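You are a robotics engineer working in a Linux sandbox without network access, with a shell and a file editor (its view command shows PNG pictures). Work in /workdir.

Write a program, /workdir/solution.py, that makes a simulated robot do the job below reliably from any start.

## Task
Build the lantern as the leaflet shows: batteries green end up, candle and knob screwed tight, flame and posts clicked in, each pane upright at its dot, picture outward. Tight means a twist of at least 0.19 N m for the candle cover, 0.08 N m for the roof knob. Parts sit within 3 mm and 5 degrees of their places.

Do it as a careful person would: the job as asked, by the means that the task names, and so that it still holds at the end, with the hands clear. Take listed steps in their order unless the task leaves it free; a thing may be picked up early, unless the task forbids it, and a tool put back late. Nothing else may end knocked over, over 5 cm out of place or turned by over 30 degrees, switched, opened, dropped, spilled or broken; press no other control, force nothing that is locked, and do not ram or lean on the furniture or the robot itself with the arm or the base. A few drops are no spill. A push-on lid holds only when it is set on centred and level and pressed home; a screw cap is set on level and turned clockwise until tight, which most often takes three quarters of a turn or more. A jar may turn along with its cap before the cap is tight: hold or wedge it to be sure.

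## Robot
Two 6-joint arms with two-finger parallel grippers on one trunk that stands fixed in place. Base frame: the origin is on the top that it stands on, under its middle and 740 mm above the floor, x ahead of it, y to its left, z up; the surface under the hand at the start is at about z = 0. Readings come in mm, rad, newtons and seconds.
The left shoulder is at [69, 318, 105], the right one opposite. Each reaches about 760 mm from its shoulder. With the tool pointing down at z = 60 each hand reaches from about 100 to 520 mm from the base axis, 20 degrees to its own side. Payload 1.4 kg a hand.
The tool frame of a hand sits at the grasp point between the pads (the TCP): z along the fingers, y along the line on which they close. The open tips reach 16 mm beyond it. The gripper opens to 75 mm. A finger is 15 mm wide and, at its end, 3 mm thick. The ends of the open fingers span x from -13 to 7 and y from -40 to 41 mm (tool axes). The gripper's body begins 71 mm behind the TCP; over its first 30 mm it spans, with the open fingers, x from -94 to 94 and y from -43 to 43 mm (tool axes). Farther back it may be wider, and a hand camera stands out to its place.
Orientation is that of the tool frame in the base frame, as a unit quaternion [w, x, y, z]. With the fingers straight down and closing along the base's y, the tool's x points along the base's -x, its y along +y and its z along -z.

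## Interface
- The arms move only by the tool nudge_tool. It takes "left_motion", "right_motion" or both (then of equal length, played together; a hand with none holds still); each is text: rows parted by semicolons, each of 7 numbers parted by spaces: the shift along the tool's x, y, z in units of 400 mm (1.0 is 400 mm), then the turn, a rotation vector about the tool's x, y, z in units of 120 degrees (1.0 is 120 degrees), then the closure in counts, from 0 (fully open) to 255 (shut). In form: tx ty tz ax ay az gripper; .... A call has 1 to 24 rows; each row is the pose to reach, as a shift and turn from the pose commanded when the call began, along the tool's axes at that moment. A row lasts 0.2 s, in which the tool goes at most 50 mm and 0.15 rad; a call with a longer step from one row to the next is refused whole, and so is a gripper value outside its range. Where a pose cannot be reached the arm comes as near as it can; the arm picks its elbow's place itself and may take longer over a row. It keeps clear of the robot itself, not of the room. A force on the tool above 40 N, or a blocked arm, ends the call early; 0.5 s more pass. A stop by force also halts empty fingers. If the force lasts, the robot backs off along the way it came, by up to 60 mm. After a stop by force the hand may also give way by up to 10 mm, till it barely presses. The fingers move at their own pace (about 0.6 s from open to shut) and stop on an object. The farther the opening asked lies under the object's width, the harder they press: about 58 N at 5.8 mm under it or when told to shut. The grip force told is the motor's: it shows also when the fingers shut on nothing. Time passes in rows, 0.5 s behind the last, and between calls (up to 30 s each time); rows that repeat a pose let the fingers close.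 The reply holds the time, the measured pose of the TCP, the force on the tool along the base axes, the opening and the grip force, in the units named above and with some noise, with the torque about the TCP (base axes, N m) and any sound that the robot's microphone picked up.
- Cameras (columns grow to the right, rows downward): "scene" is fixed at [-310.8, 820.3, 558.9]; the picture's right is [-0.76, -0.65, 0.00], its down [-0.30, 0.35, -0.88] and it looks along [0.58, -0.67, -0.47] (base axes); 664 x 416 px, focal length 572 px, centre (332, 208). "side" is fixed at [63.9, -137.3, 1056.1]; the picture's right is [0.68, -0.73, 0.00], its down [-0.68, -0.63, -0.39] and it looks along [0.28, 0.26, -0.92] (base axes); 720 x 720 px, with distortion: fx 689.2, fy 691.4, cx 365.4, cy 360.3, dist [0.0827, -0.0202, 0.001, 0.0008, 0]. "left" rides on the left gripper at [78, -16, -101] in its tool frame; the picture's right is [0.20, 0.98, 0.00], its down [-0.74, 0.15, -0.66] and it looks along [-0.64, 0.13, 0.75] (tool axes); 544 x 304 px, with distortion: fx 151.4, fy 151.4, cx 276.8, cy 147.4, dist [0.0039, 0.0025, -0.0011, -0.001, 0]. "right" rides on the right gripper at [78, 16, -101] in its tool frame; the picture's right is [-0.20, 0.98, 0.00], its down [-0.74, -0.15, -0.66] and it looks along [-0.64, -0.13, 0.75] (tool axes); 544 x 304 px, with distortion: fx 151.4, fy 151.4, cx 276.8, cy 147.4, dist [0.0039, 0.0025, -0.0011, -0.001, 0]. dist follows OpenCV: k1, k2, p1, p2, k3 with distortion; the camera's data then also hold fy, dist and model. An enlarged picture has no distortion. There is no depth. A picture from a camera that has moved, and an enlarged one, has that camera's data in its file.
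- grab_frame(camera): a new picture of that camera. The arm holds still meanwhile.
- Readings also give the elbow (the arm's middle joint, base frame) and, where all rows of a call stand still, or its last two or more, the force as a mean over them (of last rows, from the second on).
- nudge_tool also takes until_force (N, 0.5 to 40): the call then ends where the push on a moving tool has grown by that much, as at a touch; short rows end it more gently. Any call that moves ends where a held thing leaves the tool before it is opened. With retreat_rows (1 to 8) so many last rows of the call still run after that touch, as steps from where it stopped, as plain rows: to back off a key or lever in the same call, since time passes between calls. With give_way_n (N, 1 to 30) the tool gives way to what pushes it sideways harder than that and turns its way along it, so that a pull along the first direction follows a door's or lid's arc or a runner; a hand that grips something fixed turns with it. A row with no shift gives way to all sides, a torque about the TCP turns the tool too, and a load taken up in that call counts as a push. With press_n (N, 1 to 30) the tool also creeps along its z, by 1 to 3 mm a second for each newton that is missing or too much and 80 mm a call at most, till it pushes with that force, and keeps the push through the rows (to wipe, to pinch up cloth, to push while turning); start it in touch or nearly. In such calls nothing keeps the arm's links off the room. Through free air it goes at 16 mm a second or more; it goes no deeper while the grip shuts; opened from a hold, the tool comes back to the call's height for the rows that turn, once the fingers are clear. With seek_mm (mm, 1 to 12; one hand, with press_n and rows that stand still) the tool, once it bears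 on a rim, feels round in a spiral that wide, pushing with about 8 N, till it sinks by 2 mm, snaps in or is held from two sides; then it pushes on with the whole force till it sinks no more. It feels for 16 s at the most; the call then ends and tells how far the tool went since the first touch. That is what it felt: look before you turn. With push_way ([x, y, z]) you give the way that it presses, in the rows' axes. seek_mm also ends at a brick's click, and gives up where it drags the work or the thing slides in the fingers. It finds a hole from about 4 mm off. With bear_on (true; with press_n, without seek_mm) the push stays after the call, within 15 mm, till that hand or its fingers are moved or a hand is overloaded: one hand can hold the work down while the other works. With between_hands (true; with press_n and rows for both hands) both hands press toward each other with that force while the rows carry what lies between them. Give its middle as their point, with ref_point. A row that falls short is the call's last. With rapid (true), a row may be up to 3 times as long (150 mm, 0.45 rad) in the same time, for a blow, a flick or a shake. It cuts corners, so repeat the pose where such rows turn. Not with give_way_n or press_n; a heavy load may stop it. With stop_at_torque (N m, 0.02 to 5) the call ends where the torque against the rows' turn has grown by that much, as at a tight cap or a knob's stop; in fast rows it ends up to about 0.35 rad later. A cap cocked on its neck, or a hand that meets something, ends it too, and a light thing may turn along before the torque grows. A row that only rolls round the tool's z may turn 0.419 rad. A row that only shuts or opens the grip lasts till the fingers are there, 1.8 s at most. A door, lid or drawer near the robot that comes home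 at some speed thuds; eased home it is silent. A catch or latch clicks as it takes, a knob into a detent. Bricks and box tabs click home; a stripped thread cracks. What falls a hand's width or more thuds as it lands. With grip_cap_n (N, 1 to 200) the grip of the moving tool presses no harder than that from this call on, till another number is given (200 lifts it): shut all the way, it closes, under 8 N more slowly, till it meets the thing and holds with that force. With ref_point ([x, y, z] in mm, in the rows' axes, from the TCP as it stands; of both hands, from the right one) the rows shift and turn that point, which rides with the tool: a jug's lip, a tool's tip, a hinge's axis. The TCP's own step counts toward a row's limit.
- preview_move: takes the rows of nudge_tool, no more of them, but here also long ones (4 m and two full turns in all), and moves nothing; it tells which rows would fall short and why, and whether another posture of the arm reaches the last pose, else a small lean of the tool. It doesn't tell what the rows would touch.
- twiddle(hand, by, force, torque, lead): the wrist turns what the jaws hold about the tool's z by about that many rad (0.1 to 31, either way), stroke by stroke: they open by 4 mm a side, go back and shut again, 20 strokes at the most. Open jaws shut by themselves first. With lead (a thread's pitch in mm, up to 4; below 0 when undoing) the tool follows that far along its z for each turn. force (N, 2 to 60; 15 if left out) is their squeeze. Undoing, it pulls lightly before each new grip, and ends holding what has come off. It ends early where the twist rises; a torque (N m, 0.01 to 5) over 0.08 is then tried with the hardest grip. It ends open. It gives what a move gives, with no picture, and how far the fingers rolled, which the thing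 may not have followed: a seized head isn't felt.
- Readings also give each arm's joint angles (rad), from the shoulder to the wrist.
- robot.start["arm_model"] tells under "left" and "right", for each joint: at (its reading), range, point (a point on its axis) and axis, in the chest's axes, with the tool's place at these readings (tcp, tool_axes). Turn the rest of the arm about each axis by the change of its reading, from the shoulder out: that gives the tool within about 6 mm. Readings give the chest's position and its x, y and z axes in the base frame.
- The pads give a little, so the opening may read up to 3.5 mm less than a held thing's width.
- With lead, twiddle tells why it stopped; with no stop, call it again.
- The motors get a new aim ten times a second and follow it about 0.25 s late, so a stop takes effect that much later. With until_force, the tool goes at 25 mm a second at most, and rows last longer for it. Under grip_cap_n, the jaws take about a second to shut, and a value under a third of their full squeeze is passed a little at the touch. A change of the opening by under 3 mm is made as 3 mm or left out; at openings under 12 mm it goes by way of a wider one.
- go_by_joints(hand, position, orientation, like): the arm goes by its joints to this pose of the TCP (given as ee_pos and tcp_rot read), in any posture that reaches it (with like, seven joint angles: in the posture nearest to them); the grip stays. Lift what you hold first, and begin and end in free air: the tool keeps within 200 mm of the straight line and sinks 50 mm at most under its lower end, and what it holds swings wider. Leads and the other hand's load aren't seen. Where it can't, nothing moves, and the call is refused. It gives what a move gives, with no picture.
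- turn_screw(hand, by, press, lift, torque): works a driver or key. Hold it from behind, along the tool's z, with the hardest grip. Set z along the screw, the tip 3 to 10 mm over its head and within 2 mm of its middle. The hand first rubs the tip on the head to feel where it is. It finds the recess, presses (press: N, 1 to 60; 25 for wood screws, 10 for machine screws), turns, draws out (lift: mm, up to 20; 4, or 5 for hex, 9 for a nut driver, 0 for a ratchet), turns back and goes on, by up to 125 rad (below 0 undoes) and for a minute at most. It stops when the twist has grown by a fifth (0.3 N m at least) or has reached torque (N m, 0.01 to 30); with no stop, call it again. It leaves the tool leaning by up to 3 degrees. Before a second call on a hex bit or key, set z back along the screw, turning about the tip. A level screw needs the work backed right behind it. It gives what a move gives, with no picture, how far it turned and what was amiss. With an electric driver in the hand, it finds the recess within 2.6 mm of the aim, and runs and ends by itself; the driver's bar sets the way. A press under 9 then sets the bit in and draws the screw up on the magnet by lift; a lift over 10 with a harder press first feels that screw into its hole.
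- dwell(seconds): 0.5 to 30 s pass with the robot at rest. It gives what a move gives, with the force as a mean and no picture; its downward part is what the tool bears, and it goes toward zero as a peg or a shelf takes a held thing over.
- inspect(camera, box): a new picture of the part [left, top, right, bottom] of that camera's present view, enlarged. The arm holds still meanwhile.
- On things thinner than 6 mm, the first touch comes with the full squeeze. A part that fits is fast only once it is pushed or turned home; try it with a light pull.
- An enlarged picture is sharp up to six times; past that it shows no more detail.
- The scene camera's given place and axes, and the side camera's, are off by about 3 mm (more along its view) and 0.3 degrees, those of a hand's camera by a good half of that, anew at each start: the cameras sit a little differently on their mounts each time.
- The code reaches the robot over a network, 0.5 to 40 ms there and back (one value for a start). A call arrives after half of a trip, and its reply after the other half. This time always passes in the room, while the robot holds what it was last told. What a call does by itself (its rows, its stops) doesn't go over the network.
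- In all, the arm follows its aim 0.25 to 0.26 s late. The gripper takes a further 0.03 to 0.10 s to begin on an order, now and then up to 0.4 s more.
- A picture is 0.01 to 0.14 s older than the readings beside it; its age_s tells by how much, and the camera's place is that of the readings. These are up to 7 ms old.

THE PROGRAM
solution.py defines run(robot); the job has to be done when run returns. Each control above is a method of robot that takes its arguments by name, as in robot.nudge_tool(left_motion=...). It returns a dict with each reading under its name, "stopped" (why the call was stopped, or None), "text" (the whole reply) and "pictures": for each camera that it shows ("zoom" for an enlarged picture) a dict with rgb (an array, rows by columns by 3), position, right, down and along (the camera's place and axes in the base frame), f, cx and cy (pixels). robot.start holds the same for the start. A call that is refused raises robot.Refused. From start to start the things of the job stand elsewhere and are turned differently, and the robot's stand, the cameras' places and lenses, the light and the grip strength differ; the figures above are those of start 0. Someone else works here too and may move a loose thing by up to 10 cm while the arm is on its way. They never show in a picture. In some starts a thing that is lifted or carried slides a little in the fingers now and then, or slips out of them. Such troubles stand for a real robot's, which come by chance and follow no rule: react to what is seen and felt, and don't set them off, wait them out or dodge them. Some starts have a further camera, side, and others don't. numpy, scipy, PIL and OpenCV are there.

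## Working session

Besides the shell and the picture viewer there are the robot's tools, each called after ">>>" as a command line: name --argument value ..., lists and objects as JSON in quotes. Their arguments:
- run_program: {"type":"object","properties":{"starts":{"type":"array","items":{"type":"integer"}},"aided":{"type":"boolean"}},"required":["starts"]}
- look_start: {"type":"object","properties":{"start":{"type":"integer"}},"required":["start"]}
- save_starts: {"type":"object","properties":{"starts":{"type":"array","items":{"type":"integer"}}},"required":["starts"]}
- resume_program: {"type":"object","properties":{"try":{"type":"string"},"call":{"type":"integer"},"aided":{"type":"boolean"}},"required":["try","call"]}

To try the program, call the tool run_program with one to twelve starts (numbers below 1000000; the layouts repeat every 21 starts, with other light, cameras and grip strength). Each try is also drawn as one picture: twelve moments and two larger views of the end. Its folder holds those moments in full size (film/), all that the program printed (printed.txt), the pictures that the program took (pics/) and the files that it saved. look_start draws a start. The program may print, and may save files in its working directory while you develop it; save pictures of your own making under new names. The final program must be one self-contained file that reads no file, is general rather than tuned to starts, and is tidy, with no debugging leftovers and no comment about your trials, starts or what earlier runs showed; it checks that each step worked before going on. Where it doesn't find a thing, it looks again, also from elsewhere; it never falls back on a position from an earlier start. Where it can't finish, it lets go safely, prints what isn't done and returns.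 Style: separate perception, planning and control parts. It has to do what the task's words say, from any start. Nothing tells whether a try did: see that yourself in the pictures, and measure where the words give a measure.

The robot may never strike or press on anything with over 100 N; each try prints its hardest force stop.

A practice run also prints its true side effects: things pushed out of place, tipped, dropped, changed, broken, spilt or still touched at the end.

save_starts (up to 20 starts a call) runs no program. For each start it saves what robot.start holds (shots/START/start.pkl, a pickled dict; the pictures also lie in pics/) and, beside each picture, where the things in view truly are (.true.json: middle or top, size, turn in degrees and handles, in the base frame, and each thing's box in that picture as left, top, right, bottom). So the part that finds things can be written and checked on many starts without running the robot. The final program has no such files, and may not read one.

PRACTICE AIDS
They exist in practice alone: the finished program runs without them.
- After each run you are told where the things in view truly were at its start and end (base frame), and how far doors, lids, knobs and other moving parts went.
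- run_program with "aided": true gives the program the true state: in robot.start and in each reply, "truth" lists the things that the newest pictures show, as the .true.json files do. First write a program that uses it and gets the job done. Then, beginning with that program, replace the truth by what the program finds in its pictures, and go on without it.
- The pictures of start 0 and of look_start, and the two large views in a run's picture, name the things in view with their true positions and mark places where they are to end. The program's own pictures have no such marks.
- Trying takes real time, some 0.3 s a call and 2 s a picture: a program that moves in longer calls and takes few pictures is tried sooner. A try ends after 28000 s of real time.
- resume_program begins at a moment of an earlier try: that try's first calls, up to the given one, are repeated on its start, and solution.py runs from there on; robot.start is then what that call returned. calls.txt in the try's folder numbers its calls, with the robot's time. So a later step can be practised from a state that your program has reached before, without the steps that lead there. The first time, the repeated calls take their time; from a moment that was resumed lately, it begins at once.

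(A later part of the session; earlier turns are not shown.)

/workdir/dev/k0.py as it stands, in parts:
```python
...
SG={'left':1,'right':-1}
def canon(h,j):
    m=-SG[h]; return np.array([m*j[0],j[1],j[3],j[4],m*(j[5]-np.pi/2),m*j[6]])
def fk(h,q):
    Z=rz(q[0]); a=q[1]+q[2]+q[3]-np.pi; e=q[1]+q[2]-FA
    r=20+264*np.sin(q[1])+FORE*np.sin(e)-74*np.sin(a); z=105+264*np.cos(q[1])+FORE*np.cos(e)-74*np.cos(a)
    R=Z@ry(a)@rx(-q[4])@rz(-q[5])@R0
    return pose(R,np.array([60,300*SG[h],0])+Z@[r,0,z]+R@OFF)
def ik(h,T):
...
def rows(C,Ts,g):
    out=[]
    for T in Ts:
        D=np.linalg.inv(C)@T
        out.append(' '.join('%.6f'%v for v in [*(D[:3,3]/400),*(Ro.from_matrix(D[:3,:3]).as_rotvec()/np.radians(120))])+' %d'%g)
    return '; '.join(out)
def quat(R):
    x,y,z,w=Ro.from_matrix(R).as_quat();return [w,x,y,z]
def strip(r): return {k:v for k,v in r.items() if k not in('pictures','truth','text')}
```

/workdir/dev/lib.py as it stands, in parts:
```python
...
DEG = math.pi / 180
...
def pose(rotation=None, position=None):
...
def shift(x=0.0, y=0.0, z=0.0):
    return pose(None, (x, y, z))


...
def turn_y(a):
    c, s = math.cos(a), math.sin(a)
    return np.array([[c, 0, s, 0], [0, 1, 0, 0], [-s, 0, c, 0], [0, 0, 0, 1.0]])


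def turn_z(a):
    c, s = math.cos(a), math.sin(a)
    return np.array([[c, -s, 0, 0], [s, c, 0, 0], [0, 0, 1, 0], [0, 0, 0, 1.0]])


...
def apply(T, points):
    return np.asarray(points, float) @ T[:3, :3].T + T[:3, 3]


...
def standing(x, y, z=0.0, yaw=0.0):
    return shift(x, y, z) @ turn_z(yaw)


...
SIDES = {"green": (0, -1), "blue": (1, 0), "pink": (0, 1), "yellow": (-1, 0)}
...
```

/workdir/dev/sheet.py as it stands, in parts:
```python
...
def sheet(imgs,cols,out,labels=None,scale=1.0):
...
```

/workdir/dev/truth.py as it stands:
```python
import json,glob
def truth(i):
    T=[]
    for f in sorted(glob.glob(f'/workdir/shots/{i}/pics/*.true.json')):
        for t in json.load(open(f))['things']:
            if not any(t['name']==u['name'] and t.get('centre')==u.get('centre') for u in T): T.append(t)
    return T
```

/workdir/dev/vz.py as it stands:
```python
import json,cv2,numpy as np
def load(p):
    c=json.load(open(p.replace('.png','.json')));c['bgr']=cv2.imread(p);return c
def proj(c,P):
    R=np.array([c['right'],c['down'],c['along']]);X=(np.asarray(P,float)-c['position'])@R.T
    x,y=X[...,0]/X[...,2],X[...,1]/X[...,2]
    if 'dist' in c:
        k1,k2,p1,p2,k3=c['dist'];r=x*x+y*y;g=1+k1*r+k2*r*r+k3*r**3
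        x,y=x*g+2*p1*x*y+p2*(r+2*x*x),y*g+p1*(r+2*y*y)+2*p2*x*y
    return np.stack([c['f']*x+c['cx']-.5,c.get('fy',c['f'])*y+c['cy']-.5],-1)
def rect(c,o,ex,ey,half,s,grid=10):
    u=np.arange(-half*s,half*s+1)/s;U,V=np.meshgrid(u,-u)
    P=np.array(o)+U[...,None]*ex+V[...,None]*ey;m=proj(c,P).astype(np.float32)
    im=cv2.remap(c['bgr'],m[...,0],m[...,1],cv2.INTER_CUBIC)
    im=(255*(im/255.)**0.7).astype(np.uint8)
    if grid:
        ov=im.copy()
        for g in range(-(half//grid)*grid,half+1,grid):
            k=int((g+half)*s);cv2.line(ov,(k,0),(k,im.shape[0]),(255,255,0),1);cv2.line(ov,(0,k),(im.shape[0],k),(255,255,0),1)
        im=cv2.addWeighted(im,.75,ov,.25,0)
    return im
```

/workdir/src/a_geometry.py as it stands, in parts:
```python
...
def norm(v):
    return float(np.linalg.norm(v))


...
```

View /workdir/view/a.png

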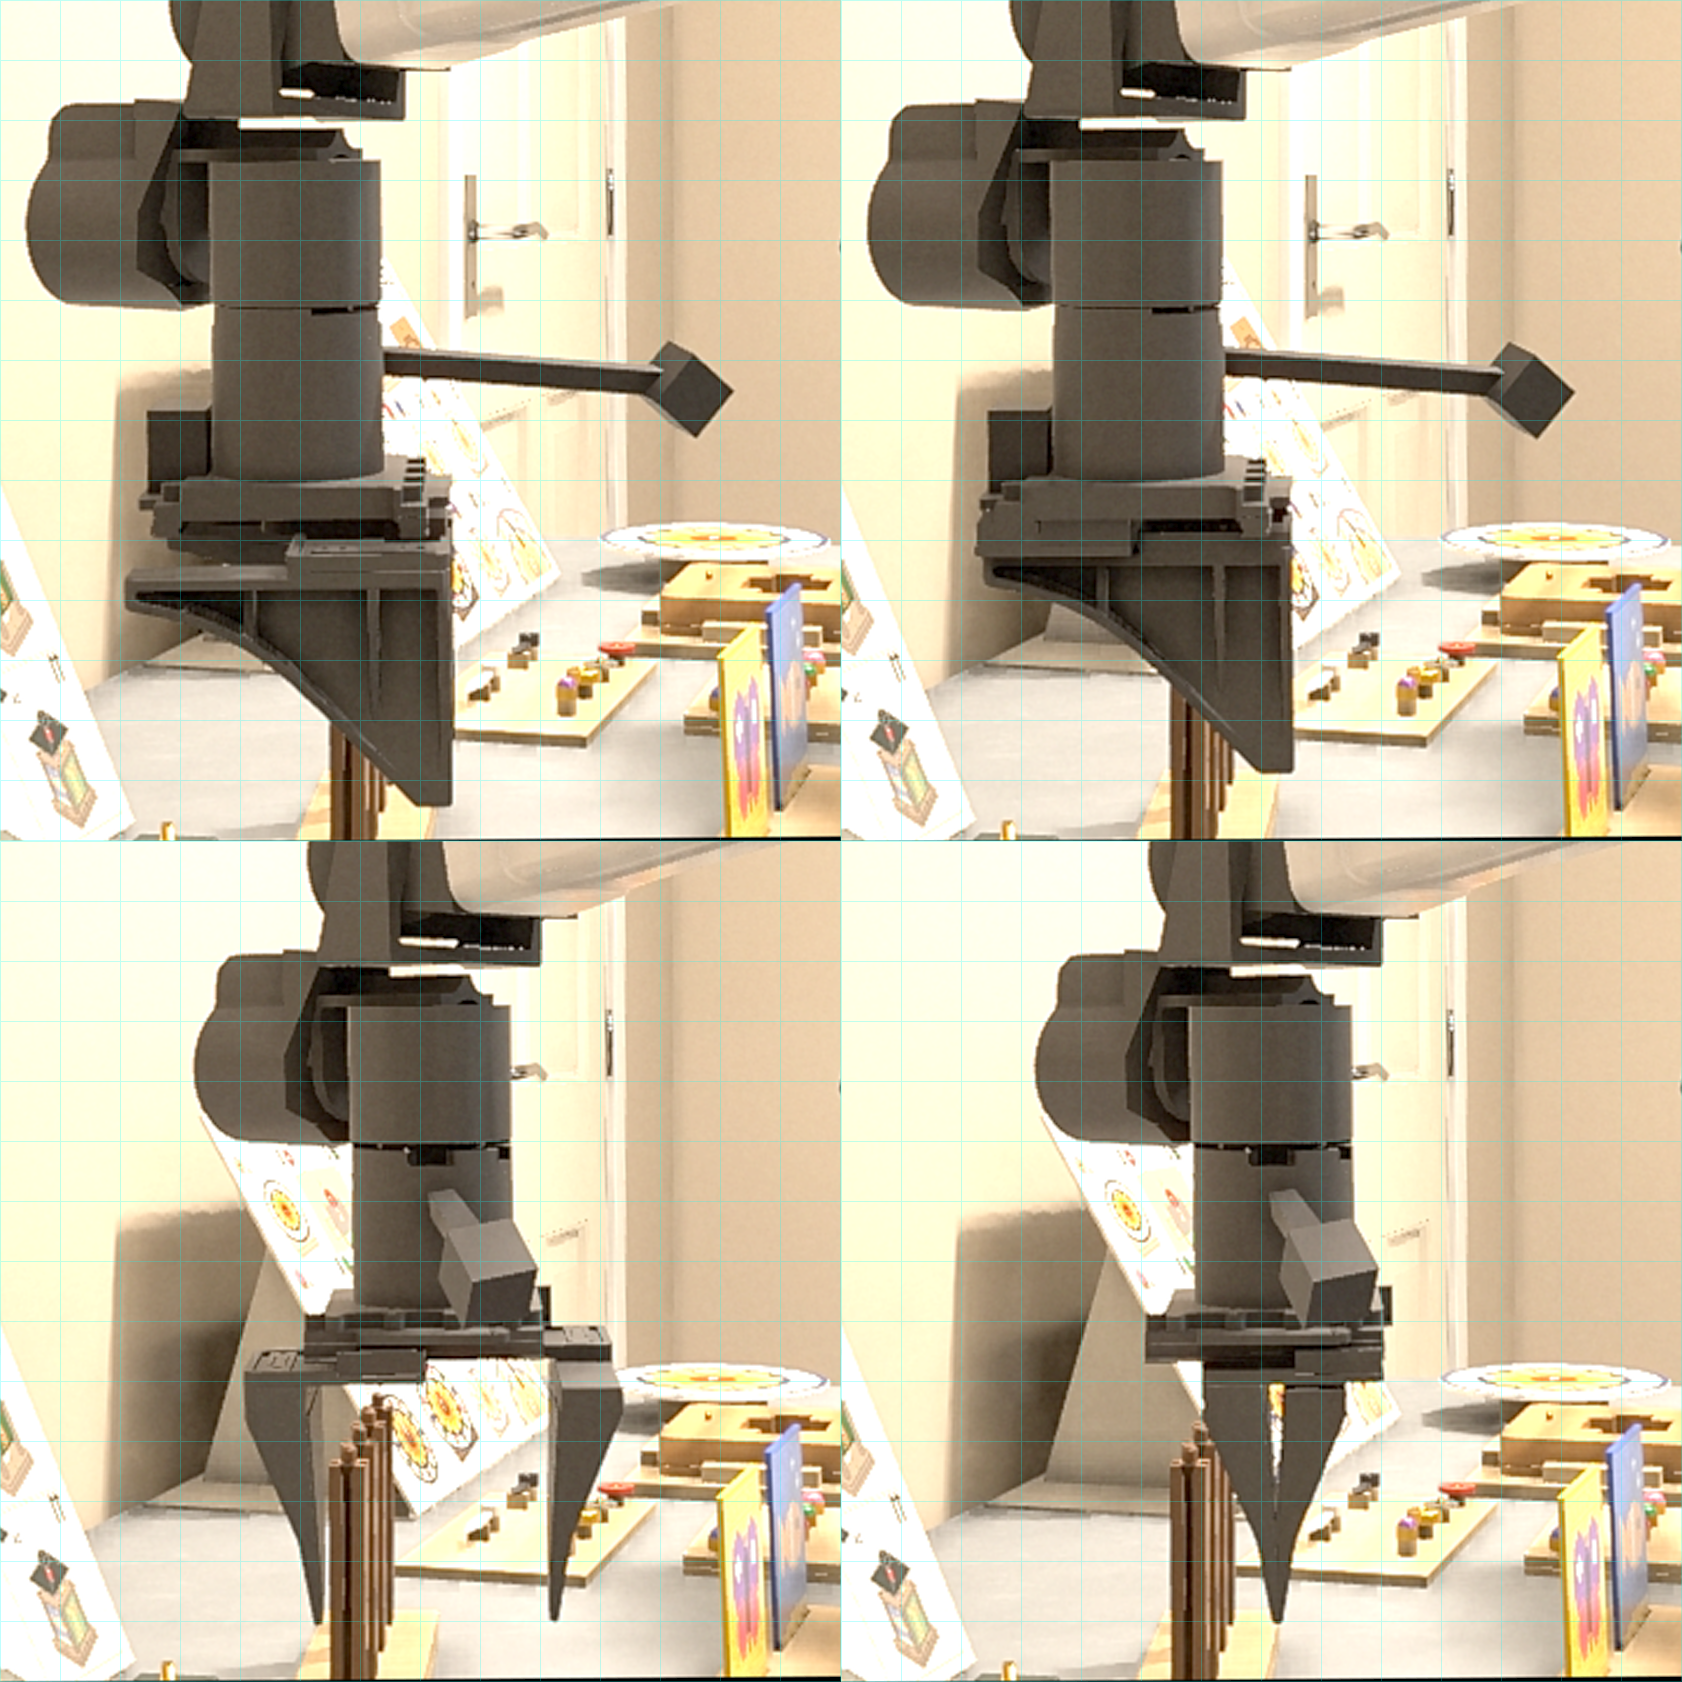

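```bash
cd /workdir
cat > dev/reach.py <<'E'
import sys; sys.path.insert(0,'/workdir/dev')
from lib import *
import k0
from truth import truth
LO=np.array([-2.5,-1.53,.2,-1.53,-1.5,-2.05]);HI=np.array([2.5,2.05,3.0,1.53,1.5,2.05])
def tool(p,az,tilt): return shift(*p)@turn_z(az)@turn_y(-tilt)@pose(k0.R0)
def ok(h,T,m=.06):
    q=k0.ik(h,T);return q is not None and (q>LO+m).all() and (q<HI-m).all()
def panes(T,bx,by,byaw):
    out=[]
    for nm,col in (('giraffe','green'),('fish','blue'),('flower','pink'),('butterfly','yellow')):
        t=[t for t in T if t['name'].startswith(nm)][0];sx,sy=SIDES[col];a=math.atan2(sy,sx)+math.pi/2+byaw
        p=apply(standing(bx,by,0,byaw),[48*sx,48*sy,0]);best=None
        for tilt in range(0,56,5):
            for h in('left','right'):
                for fl in(0,np.pi):
                    if all(ok(h,tool([*t['centre'][:2],z],t['yaw']*DEG+fl,tilt*DEG)) for z in(105,125)) and all(ok(h,tool([*p[:2],z],a+fl,tilt*DEG)) for z in(125,190,245)):
                        best=best or (h[0],tilt)
        out.append(best)
    return out
for i in range(21):
    T=truth(i);b=[t for t in T if t['name']=='lantern base'][0];x,y=b['centre'][:2]
    r=panes(T,x,y,b['yaw']*DEG)
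    good=[(a,max(p[1] for p in P)) for a in range(0,360,15) for P in [panes(T,x,y,a*DEG)] if all(P)]
    print(i,(x,y,b['yaw']),r,len(good),sorted(good,key=lambda g:g[1])[:5])
for h in ['left']:
  for tilt in(0,10,20,30,40,50):
    for rel in (0,45,70,90,110):
      print(tilt,rel,[(z,(lambda R:(min(R),max(R)) if R else None)([r for r in range(100,700,10) if ok(h,tool([60+r,300,z],rel*DEG,tilt*DEG))])) for z in(10,80,150,200,245)])
E
python3 dev/reach.py
```

```text
0 (221.0, 150.0, -102.0) [None, None, None, ('l', 25)] 0 []
1 (233.0, 188.0, -8.0) [None, None, ('l', 25), None] 0 []
2 (264.0, 161.0, 75.0) [None, ('l', 25), None, None] 0 []
3 (276.0, 205.0, 172.0) [('l', 25), None, None, None] 0 []
4 (307.0, -70.0, -90.0) [('l', 30), None, None, ('r', 35)] 0 []
5 (306.0, 183.0, -90.0) [None, None, None, ('l', 25)] 0 []
6 (316.0, 129.0, -119.0) [None, None, None, ('l', 20)] 0 []
7 (308.0, 174.0, -94.0) [None, None, None, ('l', 25)] 0 []
8 (254.0, -158.0, 43.0) [None, None, ('r', 25), ('l', 45)] 0 []
9 (195.0, -146.0, 7.0) [None, None, ('r', 40), ('l', 35)] 0 []
10 (186.0, -12.0, -103.0) [('l', 25), None, ('l', 30), None] 1 [(345, 45)]
11 (327.0, 105.0, 88.0) [None, ('l', 25), None, ('l', 30)] 1 [(0, 45)]
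12 (230.0, 118.0, 176.0) [None, None, None, None] 0 []
13 (236.0, 214.0, -90.0) [None, None, None, ('l', 30)] 0 []
14 (225.0, 174.0, -84.0) [('r', 55), None, None, ('l', 35)] 0 []
15 (292.0, -66.0, -82.0) [('l', 30), None, None, ('r', 30)] 0 []
16 (322.0, 164.0, -93.0) [None, None, None, ('l', 25)] 0 []
17 (307.0, -181.0, 178.0) [('r', 25), ('l', 45), None, None] 0 []
18 (187.0, 144.0, 7.0) [None, ('l', 35), None, ('l', 30)] 0 []
19 (198.0, 24.0, -100.0) [('l', 25), None, ('l', 30), None] 2 [(345, 40), (330, 50)]
20 (294.0, 166.0, -93.0) [None, None, None, ('l', 25)] 1 [(15, 35)]
0 0 [(10, (100, 460)), (80, (100, 410)), (150, (150, 300)), (200, None), (245, None)]
0 45 [(10, (100, 470)), (80, (100, 430)), (150, (160, 320)), (200, None), (245, None)]
0 70 [(10, (100, 490)), (80, (100, 440)), (150, (170, 330)), (200, None), (245, None)]
0 90 [(10, (100, 500)), (80, (100, 460)), (150, (190, 350)), (200, None), (245, None)]
0 110 [(10, (100, 520)), (80, (100, 470)), (150, (200, 360)), (200, None), (245, None)]
10 0 [(10, (100, 510)), (80, (100, 480)), (150, (110, 410)), (200, (230, 290)), (245, None)]
10 45 [(10, (100, 510)), (80, (100, 470)), (150, (120, 400)), (200, None), (245, None)]
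10 70 [(10, (100, 510)), (80, (100, 460)), (150, (150, 370)), (200, None), (245, None)]
10 90 [(10, (100, 500)), (80, (100, 450)), (150, (200, 340)), (200, None), (245, None)]
10 110 [(10, (100, 500)), (80, (100, 440)), (150, None), (200, None), (245, None)]
20 0 [(10, (100, 550)), (80, (100, 520)), (150, (100, 480)), (200, (140, 430)), (245, (260, 310))]
20 45 [(10, (100, 540)), (80, (100, 510)), (150, (110, 460)), (200, (190, 380)), (245, None)]
20 70 [(10, (100, 520)), (80, (100, 490)), (150, (160, 410)), (200, None), (245, None)]
20 90 [(10, (100, 500)), (80, (100, 450)), (150, (240, 310)), (200, None), (245, None)]
20 110 [(10, (310, 470)), (80, (310, 400)), (150, None), (200, None), (245, None)]
30 0 [(10, (100, 600)), (80, (100, 570)), (150, (100, 530)), (200, (100, 500)), (245, (150, 450))]
30 45 [(10, (100, 570)), (80, (100, 540)), (150, (120, 500)), (200, (170, 450)), (245, (260, 360))]
30 70 [(10, (100, 540)), (80, (100, 500)), (150, (170, 440)), (200, None), (245, None)]
30 90 [(10, (120, 490)), (80, (120, 440)), (150, None), (200, None), (245, None)]
30 110 [(10, None), (80, None), (150, None), (200, None), (245, None)]
40 0 [(10, (120, 640)), (80, (100, 620)), (150, (100, 580)), (200, (100, 550)), (245, (110, 510))]
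40 45 [(10, (100, 600)), (80, (110, 580)), (150, (140, 540)), (200, (170, 510)), (245, (210, 460))]
40 70 [(10, (120, 550)), (80, (120, 520)), (150, (200, 460)), (200, None), (245, None)]
40 90 [(10, (220, 480)), (80, (220, 420)), (150, None), (200, None), (245, None)]
40 110 [(10, None), (80, None), (150, None), (200, None), (245, None)]
50 0 [(10, (250, 680)), (80, (130, 660)), (150, (100, 630)), (200, (100, 600)), (245, (100, 570))]
50 45 [(10, (110, 630)), (80, (130, 610)), (150, (150, 580)), (200, (180, 550)), (245, (210, 510))]
50 70 [(10, (170, 560)), (80, (170, 540)), (150, (220, 480)), (200, (340, 380)), (245, None)]
50 90 [(10, (350, 460)), (80, (350, 360)), (150, None), (200, None), (245, None)]
50 110 [(10, None), (80, None), (150, None), (200, None), (245, None)]
```

```bash
cd /workdir
cat dev/k0.py > solution.py; cat >> solution.py <<'E'
def run(robot):
    log={};P=robot.start['pictures']
    def zoom(cam,X,rad):
        p=P[cam];H,W=p['rgb'].shape[:2]
        X=np.array([p['right'],p['down'],p['along']])@(np.array(X)-p['position']);u=X[0]/X[2]*p['f']+p['cx'];v=X[1]/X[2]*p['f']+p['cy'];w=rad/X[2]*p['f']
        if not(0<u<W and 0<v<H): return None
        return robot.inspect(camera=cam,box=[int(max(0,u-w)),int(max(0,v-w)),int(min(W,u+w)),int(min(H,v+w))])['pictures']['zoom']
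    for h in SG:
        T=fk(h,np.array([0.0,-.6,1.8,.9,0,0]));robot.go_by_joints(hand=h,position=T[:3,3].tolist(),orientation=quat(T[:3,:3]))
    for k,t in enumerate(robot.start['truth']):
        if t['name'] in('fish pane','flower pane'): continue
        for cam in('scene','side'): log[k,cam]=(t,zoom(cam,t['centre'],max(t['size'])*.7))
    pickle.dump(log,open('log.pkl','wb'))
    h='right';q0=np.array([.3,.1,1.55,1.0,.1,.2]);C=fk(h,q0);robot.go_by_joints(hand=h,position=C[:3,3].tolist(),orientation=quat(C[:3,:3]));out=[]
    def go(qs):
        nonlocal C
        Ts=[fk(h,q) for q in qs];r=robot.nudge_tool(**{h+'_motion':rows(C,Ts,0)});C=Ts[-1];out.append((qs[-1]-q0,canon(h,r[h+'_joint angles'])-q0,strip(r)))
    s=np.array([1,1,-1,1,1,1])
    for d in list(range(0,40,2))+list(range(40,0,-2)): go([q0+s*d*1e-3])
    for rep in range(4):
        go([q0-s*.025]);go([q0-s*.025*(1-k/5) for k in range(1,6)])
    for rep in range(4):
        go([q0-s*.025,q0-s*.025]+[q0-s*.025*(1-k/12) for k in range(1,13)])
    for rep in range(6):
        go([q0+s*a*(-1)**(k+rep) for k,a in enumerate(np.linspace(.016,.003,10))]+[q0])
    for o in out: print((o[0][0]*1000).round(),((o[1]-o[0])*1000).round().astype(int).tolist(),np.round(np.array(o[2][h+'_ee_pos'])-fk(h,q0+o[0])[:3,3],1).tolist(),o[2][h+'_force'])
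E
```

```text
(no output)
```

>>> run_program --starts '[27]' --aided true

```text
start 27: the program ran to its end; ended at 73 s after 89 calls; force stops 0; side effects: none; picture: runs/008_start27/film.png
truly, at the start (base frame, mm): lantern base middle [316.0, 129.0, 19.0], turned -119.0 degrees; battery middle [488.0, 60.0, 25.0], turned 119.0 degrees; battery middle [184.0, 237.0, 25.0], turned 97.0 degrees; battery middle [431.0, -5.0, 25.0], turned -165.0 degrees; giraffe pane middle [303.0, 338.0, 60.0], turned -96.0 degrees; fish pane middle [399.0, 448.0, 60.0], turned -96.0 degrees; flower pane middle [320.0, 457.0, 60.0], turned -96.0 degrees; butterfly pane middle [381.0, 330.0, 59.0], turned -96.0 degrees; top frame middle [443.0, -167.0, 22.0], turned -105.0 degrees; lantern roof middle [496.0, 177.0, 35.0], turned 0.0 degrees; candle cover middle [293.0, -247.0, 31.0], turned -27.0 degrees; flame tip middle [164.0, 69.0, 6.0], turned 146.0 degrees; lantern post middle [471.0, 457.0, 71.0], turned -87.0 degrees; lantern post middle [474.0, 405.0, 71.0], turned -87.0 degrees; lantern post middle [476.0, 353.0, 71.0], turned -87.0 degrees; lantern post middle [479.0, 302.0, 71.0], turned -87.0 degrees
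truly, at the end (base frame, mm): lantern base middle [316.0, 129.0, 19.0], turned -119.0 degrees; battery middle [488.0, 60.0, 25.0], turned 119.0 degrees; battery middle [184.0, 237.0, 25.0], turned 97.0 degrees; battery middle [431.0, -5.0, 25.0], turned -165.0 degrees; giraffe pane middle [303.0, 338.0, 60.0], turned -96.0 degrees; fish pane middle [399.0, 448.0, 60.0], turned -96.0 degrees; flower pane middle [320.0, 457.0, 60.0], turned -96.0 degrees; butterfly pane middle [381.0, 330.0, 59.0], turned -96.0 degrees; top frame middle [443.0, -167.0, 22.0], turned -105.0 degrees; lantern roof middle [496.0, 177.0, 35.0], turned 0.0 degrees; candle cover middle [293.0, -247.0, 31.0], turned -27.0 degrees; flame tip middle [164.0, 69.0, 6.0], turned 146.0 degrees; lantern post middle [471.0, 457.0, 71.0], turned -87.0 degrees; lantern post middle [474.0, 405.0, 71.0], turned -87.0 degrees; lantern post middle [476.0, 353.0, 71.0], turned -87.0 degrees; lantern post middle [479.0, 302.0, 71.0], turned -87.0 degrees

34.0 [-2, -5, 4, -3, -3, 0] [-0.8, -0.3, 0.1] [-1.2, -0.5, 0.0]
36.0 [-3, -3, 6, -5, -5, -2] [-0.1, -0.5, -0.8] [-1.2, -0.9, 0.2]
38.0 [-3, -5, 8, -7, -7, -2] [-0.6, -0.2, -0.4] [-0.3, -0.6, -0.9]
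40.0 [0, -6, 8, -5, -4, -4] [-1.0, 0.3, -0.3] [-1.3, 0.1, -1.1]
38.0 [1, -4, 1, 0, -2, -2] [-0.4, 0.1, 0.8] [-1.4, -0.7, -1.7]
36.0 [3, -2, -1, 2, 0, 0] [-0.5, 0.6, 0.6] [-1.2, -0.9, -0.7]
34.0 [3, 0, -3, 1, 2, 0] [0.1, 0.9, 0.4] [0.8, 0.7, 0.2]
32.0 [3, 2, -5, 3, 4, 0] [0.3, 0.7, 0.2] [-0.8, 0.0, 0.8]
30.0 [0, 4, -2, 1, -3, 4] [0.1, 0.8, -1.0] [2.6, 0.8, 0.8]
28.0 [2, 6, -4, 3, -1, 4] [0.1, 1.0, -1.2] [0.9, 1.0, 1.0]
26.0 [2, 8, -6, 5, 1, 6] [0.1, 1.0, -1.4] [0.6, 1.3, 0.2]
24.0 [4, 10, -8, 7, 3, 6] [0.2, 1.0, -1.6] [0.8, 0.0, 0.8]
22.0 [-1, 2, 3, -3, -2, -2] [0.2, -0.2, -1.6] [4.2, 2.7, 2.3]
20.0 [1, 6, 1, -1, 0, 2] [0.1, 0.4, -1.9] [1.8, 0.9, 0.5]
18.0 [3, 8, -1, 3, 2, 4] [0.0, 0.9, -2.1] [0.8, 0.2, -0.4]
16.0 [2, 8, -3, 3, 4, 2] [-0.1, 0.5, -2.2] [0.7, 1.0, 0.4]
14.0 [0, 1, 5, -3, 4, 2] [-0.1, -0.4, -2.0] [-2.7, -0.2, -1.6]
12.0 [4, 3, 3, -1, 6, 4] [-0.3, 0.2, -2.1] [0.6, 0.9, 0.1]
10.0 [1, 5, 1, 1, 7, 5] [0.5, -0.2, -2.0] [0.1, 0.3, -1.1]
8.0 [3, 7, -1, 3, 9, 7] [0.4, 0.3, -2.2] [-1.4, 0.4, -0.8]
6.0 [1, 0, 4, -2, 4, 0] [0.1, 0.3, -1.4] [-2.1, 0.2, -1.8]
4.0 [3, 2, 2, 0, 6, 2] [0.1, 0.7, -1.5] [1.1, 0.0, -0.7]
2.0 [5, 4, 0, 2, 8, 4] [0.0, 1.2, -1.7] [0.6, -0.2, 0.2]
-25.0 [4, 5, -6, 8, 5, 8] [-0.4, 0.9, -0.4] [0.6, 0.0, -0.9]
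0.0 [-5, -4, 5, -2, -2, -3] [-0.1, -1.9, 0.1] [-5.0, -0.9, -4.3]
-25.0 [1, 4, -1, 1, 3, 5] [0.4, 0.1, -1.1] [2.2, 1.2, 1.4]
0.0 [-5, -2, 2, 2, -4, -3] [-0.5, -1.5, 0.4] [-4.7, -1.1, -3.7]
-25.0 [1, 2, 5, -3, 2, 0] [-0.1, -0.5, -2.0] [-2.0, 0.9, -1.0]
0.0 [-2, 3, -4, 4, -4, -5] [0.1, -0.2, 0.4] [-1.2, -0.9, -1.5]
-25.0 [1, 5, -4, 2, 0, 0] [0.5, 0.0, -0.9] [2.8, 1.9, 0.9]
0.0 [-3, -6, 3, -5, -6, -8] [0.2, -0.2, 1.3] [-3.2, -1.9, -3.6]
0.0 [-3, -6, 5, -9, -8, -3] [0.2, 0.1, 1.0] [-0.9, -0.9, -1.3]
0.0 [-3, 1, -2, 2, -2, -1] [0.3, -0.5, 0.3] [2.8, 0.3, 1.6]
0.0 [-3, -4, 2, 2, -6, -5] [-0.6, -0.5, 0.4] [-1.2, -0.9, -1.7]
0.0 [-5, -9, 9, -10, -4, -6] [0.1, -1.4, 0.9] [-1.5, -1.3, -0.9]
0.0 [0, 3, -2, 2, 1, 2] [0.1, -0.0, -0.4] [-0.4, -1.1, -0.6]
0.0 [2, 1, 2, 2, 3, 1] [-0.4, 0.4, -0.7] [-1.2, -0.1, 0.2]
0.0 [0, 5, -2, 4, 1, -1] [0.1, -0.1, -1.2] [0.2, -0.5, -0.5]
0.0 [-2, -1, 2, 0, -2, 1] [-0.3, -0.3, -0.4] [-0.2, -0.6, -0.2]
0.0 [0, 1, -4, 4, -1, 2] [0.1, 0.2, 0.7] [1.1, -0.5, 1.2]
0.0 [2, -1, 3, -2, 1, 2] [-0.3, 0.5, -0.8] [4.5, 1.3, 1.8]
```

```bash
cd /workdir; head -26 runs/008*/printed.txt; cat > dev/prof.py <<'E'
import sys,pickle,glob; sys.path.insert(0,'/workdir/dev')
from vz import *;from sheet import *;import k0
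L=pickle.load(open(sorted(glob.glob('/workdir/runs/008*/log.pkl'))[-1],'rb'));ims=[];seen=set()
for (k,cam),(t,c) in L.items():
    if c is None or (t['name'],cam) in seen or t['name'] in('lantern base','butterfly pane','giraffe pane'): continue
    seen.add((t['name'],cam));c=dict(c);c['bgr']=c['rgb'][:,:,::-1].copy();o=np.array(t['centre']);d=o-c['position'];d[2]=0;d/=np.linalg.norm(d);ex=np.array([d[1],-d[0],0]);ey=np.array([0,0,1.]);a=np.radians(t['yaw'])
    half={'battery':30,'top frame':80,'lantern roof':80,'candle cover':40,'flame tip':20,'lantern post':80}[t['name']]
    if t['name'] in('top frame','flame tip') : ex=np.array([np.cos(a),np.sin(a),0]);ey=np.array([-np.sin(a),np.cos(a),0]);o[2]+=4*(t['name']=='top frame')
    if t['name']=='lantern roof': ex=max([np.array([np.cos(a+j*np.pi/2),np.sin(a+j*np.pi/2),0]) for j in range(4)],key=lambda e:e@ex)
    if cam=='side' and t['name'] in('battery','candle cover'): continue
    ims.append(rect(c,o,ex,ey,half,240//half,10));print(t['name'],cam,o,half)
sheet(ims,4,'/workdir/view/a.png')
E
python3 dev/prof.py
```

```text
0.0 [-2, 3, 5, -3, -2, -5] [-0.2, -0.0, -2.2] [0.0, 0.4, -1.0]
2.0 [-2, 1, 7, -5, -4, -5] [-0.3, -0.1, -2.0] [-0.2, -0.3, -0.2]
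4.0 [-4, -1, 9, -7, -6, -7] [-0.1, -0.6, -1.8] [0.7, 1.2, -0.5]
6.0 [-4, -3, 11, -9, -8, -7] [-0.3, -0.5, -1.9] [-1.0, -0.1, -1.2]
8.0 [-3, 0, 1, 1, -2, -2] [0.0, -0.6, 0.1] [-3.1, -1.3, -1.9]
10.0 [-1, -4, 3, -1, -2, -4] [-0.2, -0.4, 0.4] [-0.8, -1.2, -0.7]
12.0 [-1, -6, 5, -3, -4, -4] [-0.3, -0.3, 0.4] [-1.2, 0.0, 0.3]
14.0 [-2, -8, 7, -7, -6, -5] [-0.2, -0.1, 0.5] [-0.5, 0.5, 1.7]
16.0 [0, 3, -3, 3, -1, 0] [-0.4, 0.4, 0.0] [-2.7, -1.3, -2.1]
18.0 [0, 1, -1, 1, -3, 0] [-0.5, 0.4, 0.3] [-1.8, -1.2, -0.5]
20.0 [-2, -1, 1, -1, -5, -2] [-0.4, -0.1, 0.6] [-0.5, -0.8, -0.7]
22.0 [-3, -5, 3, -3, -7, -2] [-0.3, -0.2, 0.7] [0.5, 0.1, -1.2]
24.0 [-3, -7, 5, -5, -7, -2] [-0.4, -0.3, 1.1] [3.5, 1.5, 2.0]
26.0 [-5, -9, 7, -7, -9, -4] [-0.3, -0.4, 1.2] [0.8, -0.7, -0.6]
28.0 [-3, -4, 2, 2, -10, -3] [-1.1, -0.1, 0.4] [-0.8, -0.6, -1.2]
30.0 [-5, -6, 4, 0, -12, -5] [-1.0, -0.6, 0.5] [-0.9, -0.9, -1.7]
32.0 [0, -3, 2, -1, -1, 2] [-0.6, -0.2, -0.1] [-2.4, -2.0, -1.0]
34.0 [-2, -5, 4, -3, -3, 0] [-0.8, -0.3, 0.1] [-1.2, -0.5, 0.0]
36.0 [-3, -3, 6, -5, -5, -2] [-0.1, -0.5, -0.8] [-1.2, -0.9, 0.2]
38.0 [-3, -5, 8, -7, -7, -2] [-0.6, -0.2, -0.4] [-0.3, -0.6, -0.9]
40.0 [0, -6, 8, -5, -4, -4] [-1.0, 0.3, -0.3] [-1.3, 0.1, -1.1]
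38.0 [1, -4, 1, 0, -2, -2] [-0.4, 0.1, 0.8] [-1.4, -0.7, -1.7]
36.0 [3, -2, -1, 2, 0, 0] [-0.5, 0.6, 0.6] [-1.2, -0.9, -0.7]
34.0 [3, 0, -3, 1, 2, 0] [0.1, 0.9, 0.4] [0.8, 0.7, 0.2]
32.0 [3, 2, -5, 3, 4, 0] [0.3, 0.7, 0.2] [-0.8, 0.0, 0.8]
30.0 [0, 4, -2, 1, -3, 4] [0.1, 0.8, -1.0] [2.6, 0.8, 0.8]
battery scene [488.  60.  25.] 30
top frame scene [ 443. -167.   26.] 80
top frame side [ 443. -167.   26.] 80
lantern roof scene [496. 177.  35.] 80
lantern roof side [496. 177.  35.] 80
candle cover scene [ 293. -247.   31.] 40
flame tip scene [164.  69.   6.] 20
flame tip side [164.  69.   6.] 20
lantern post scene [471. 457.  71.] 80
lantern post side [471. 457.  71.] 80
```

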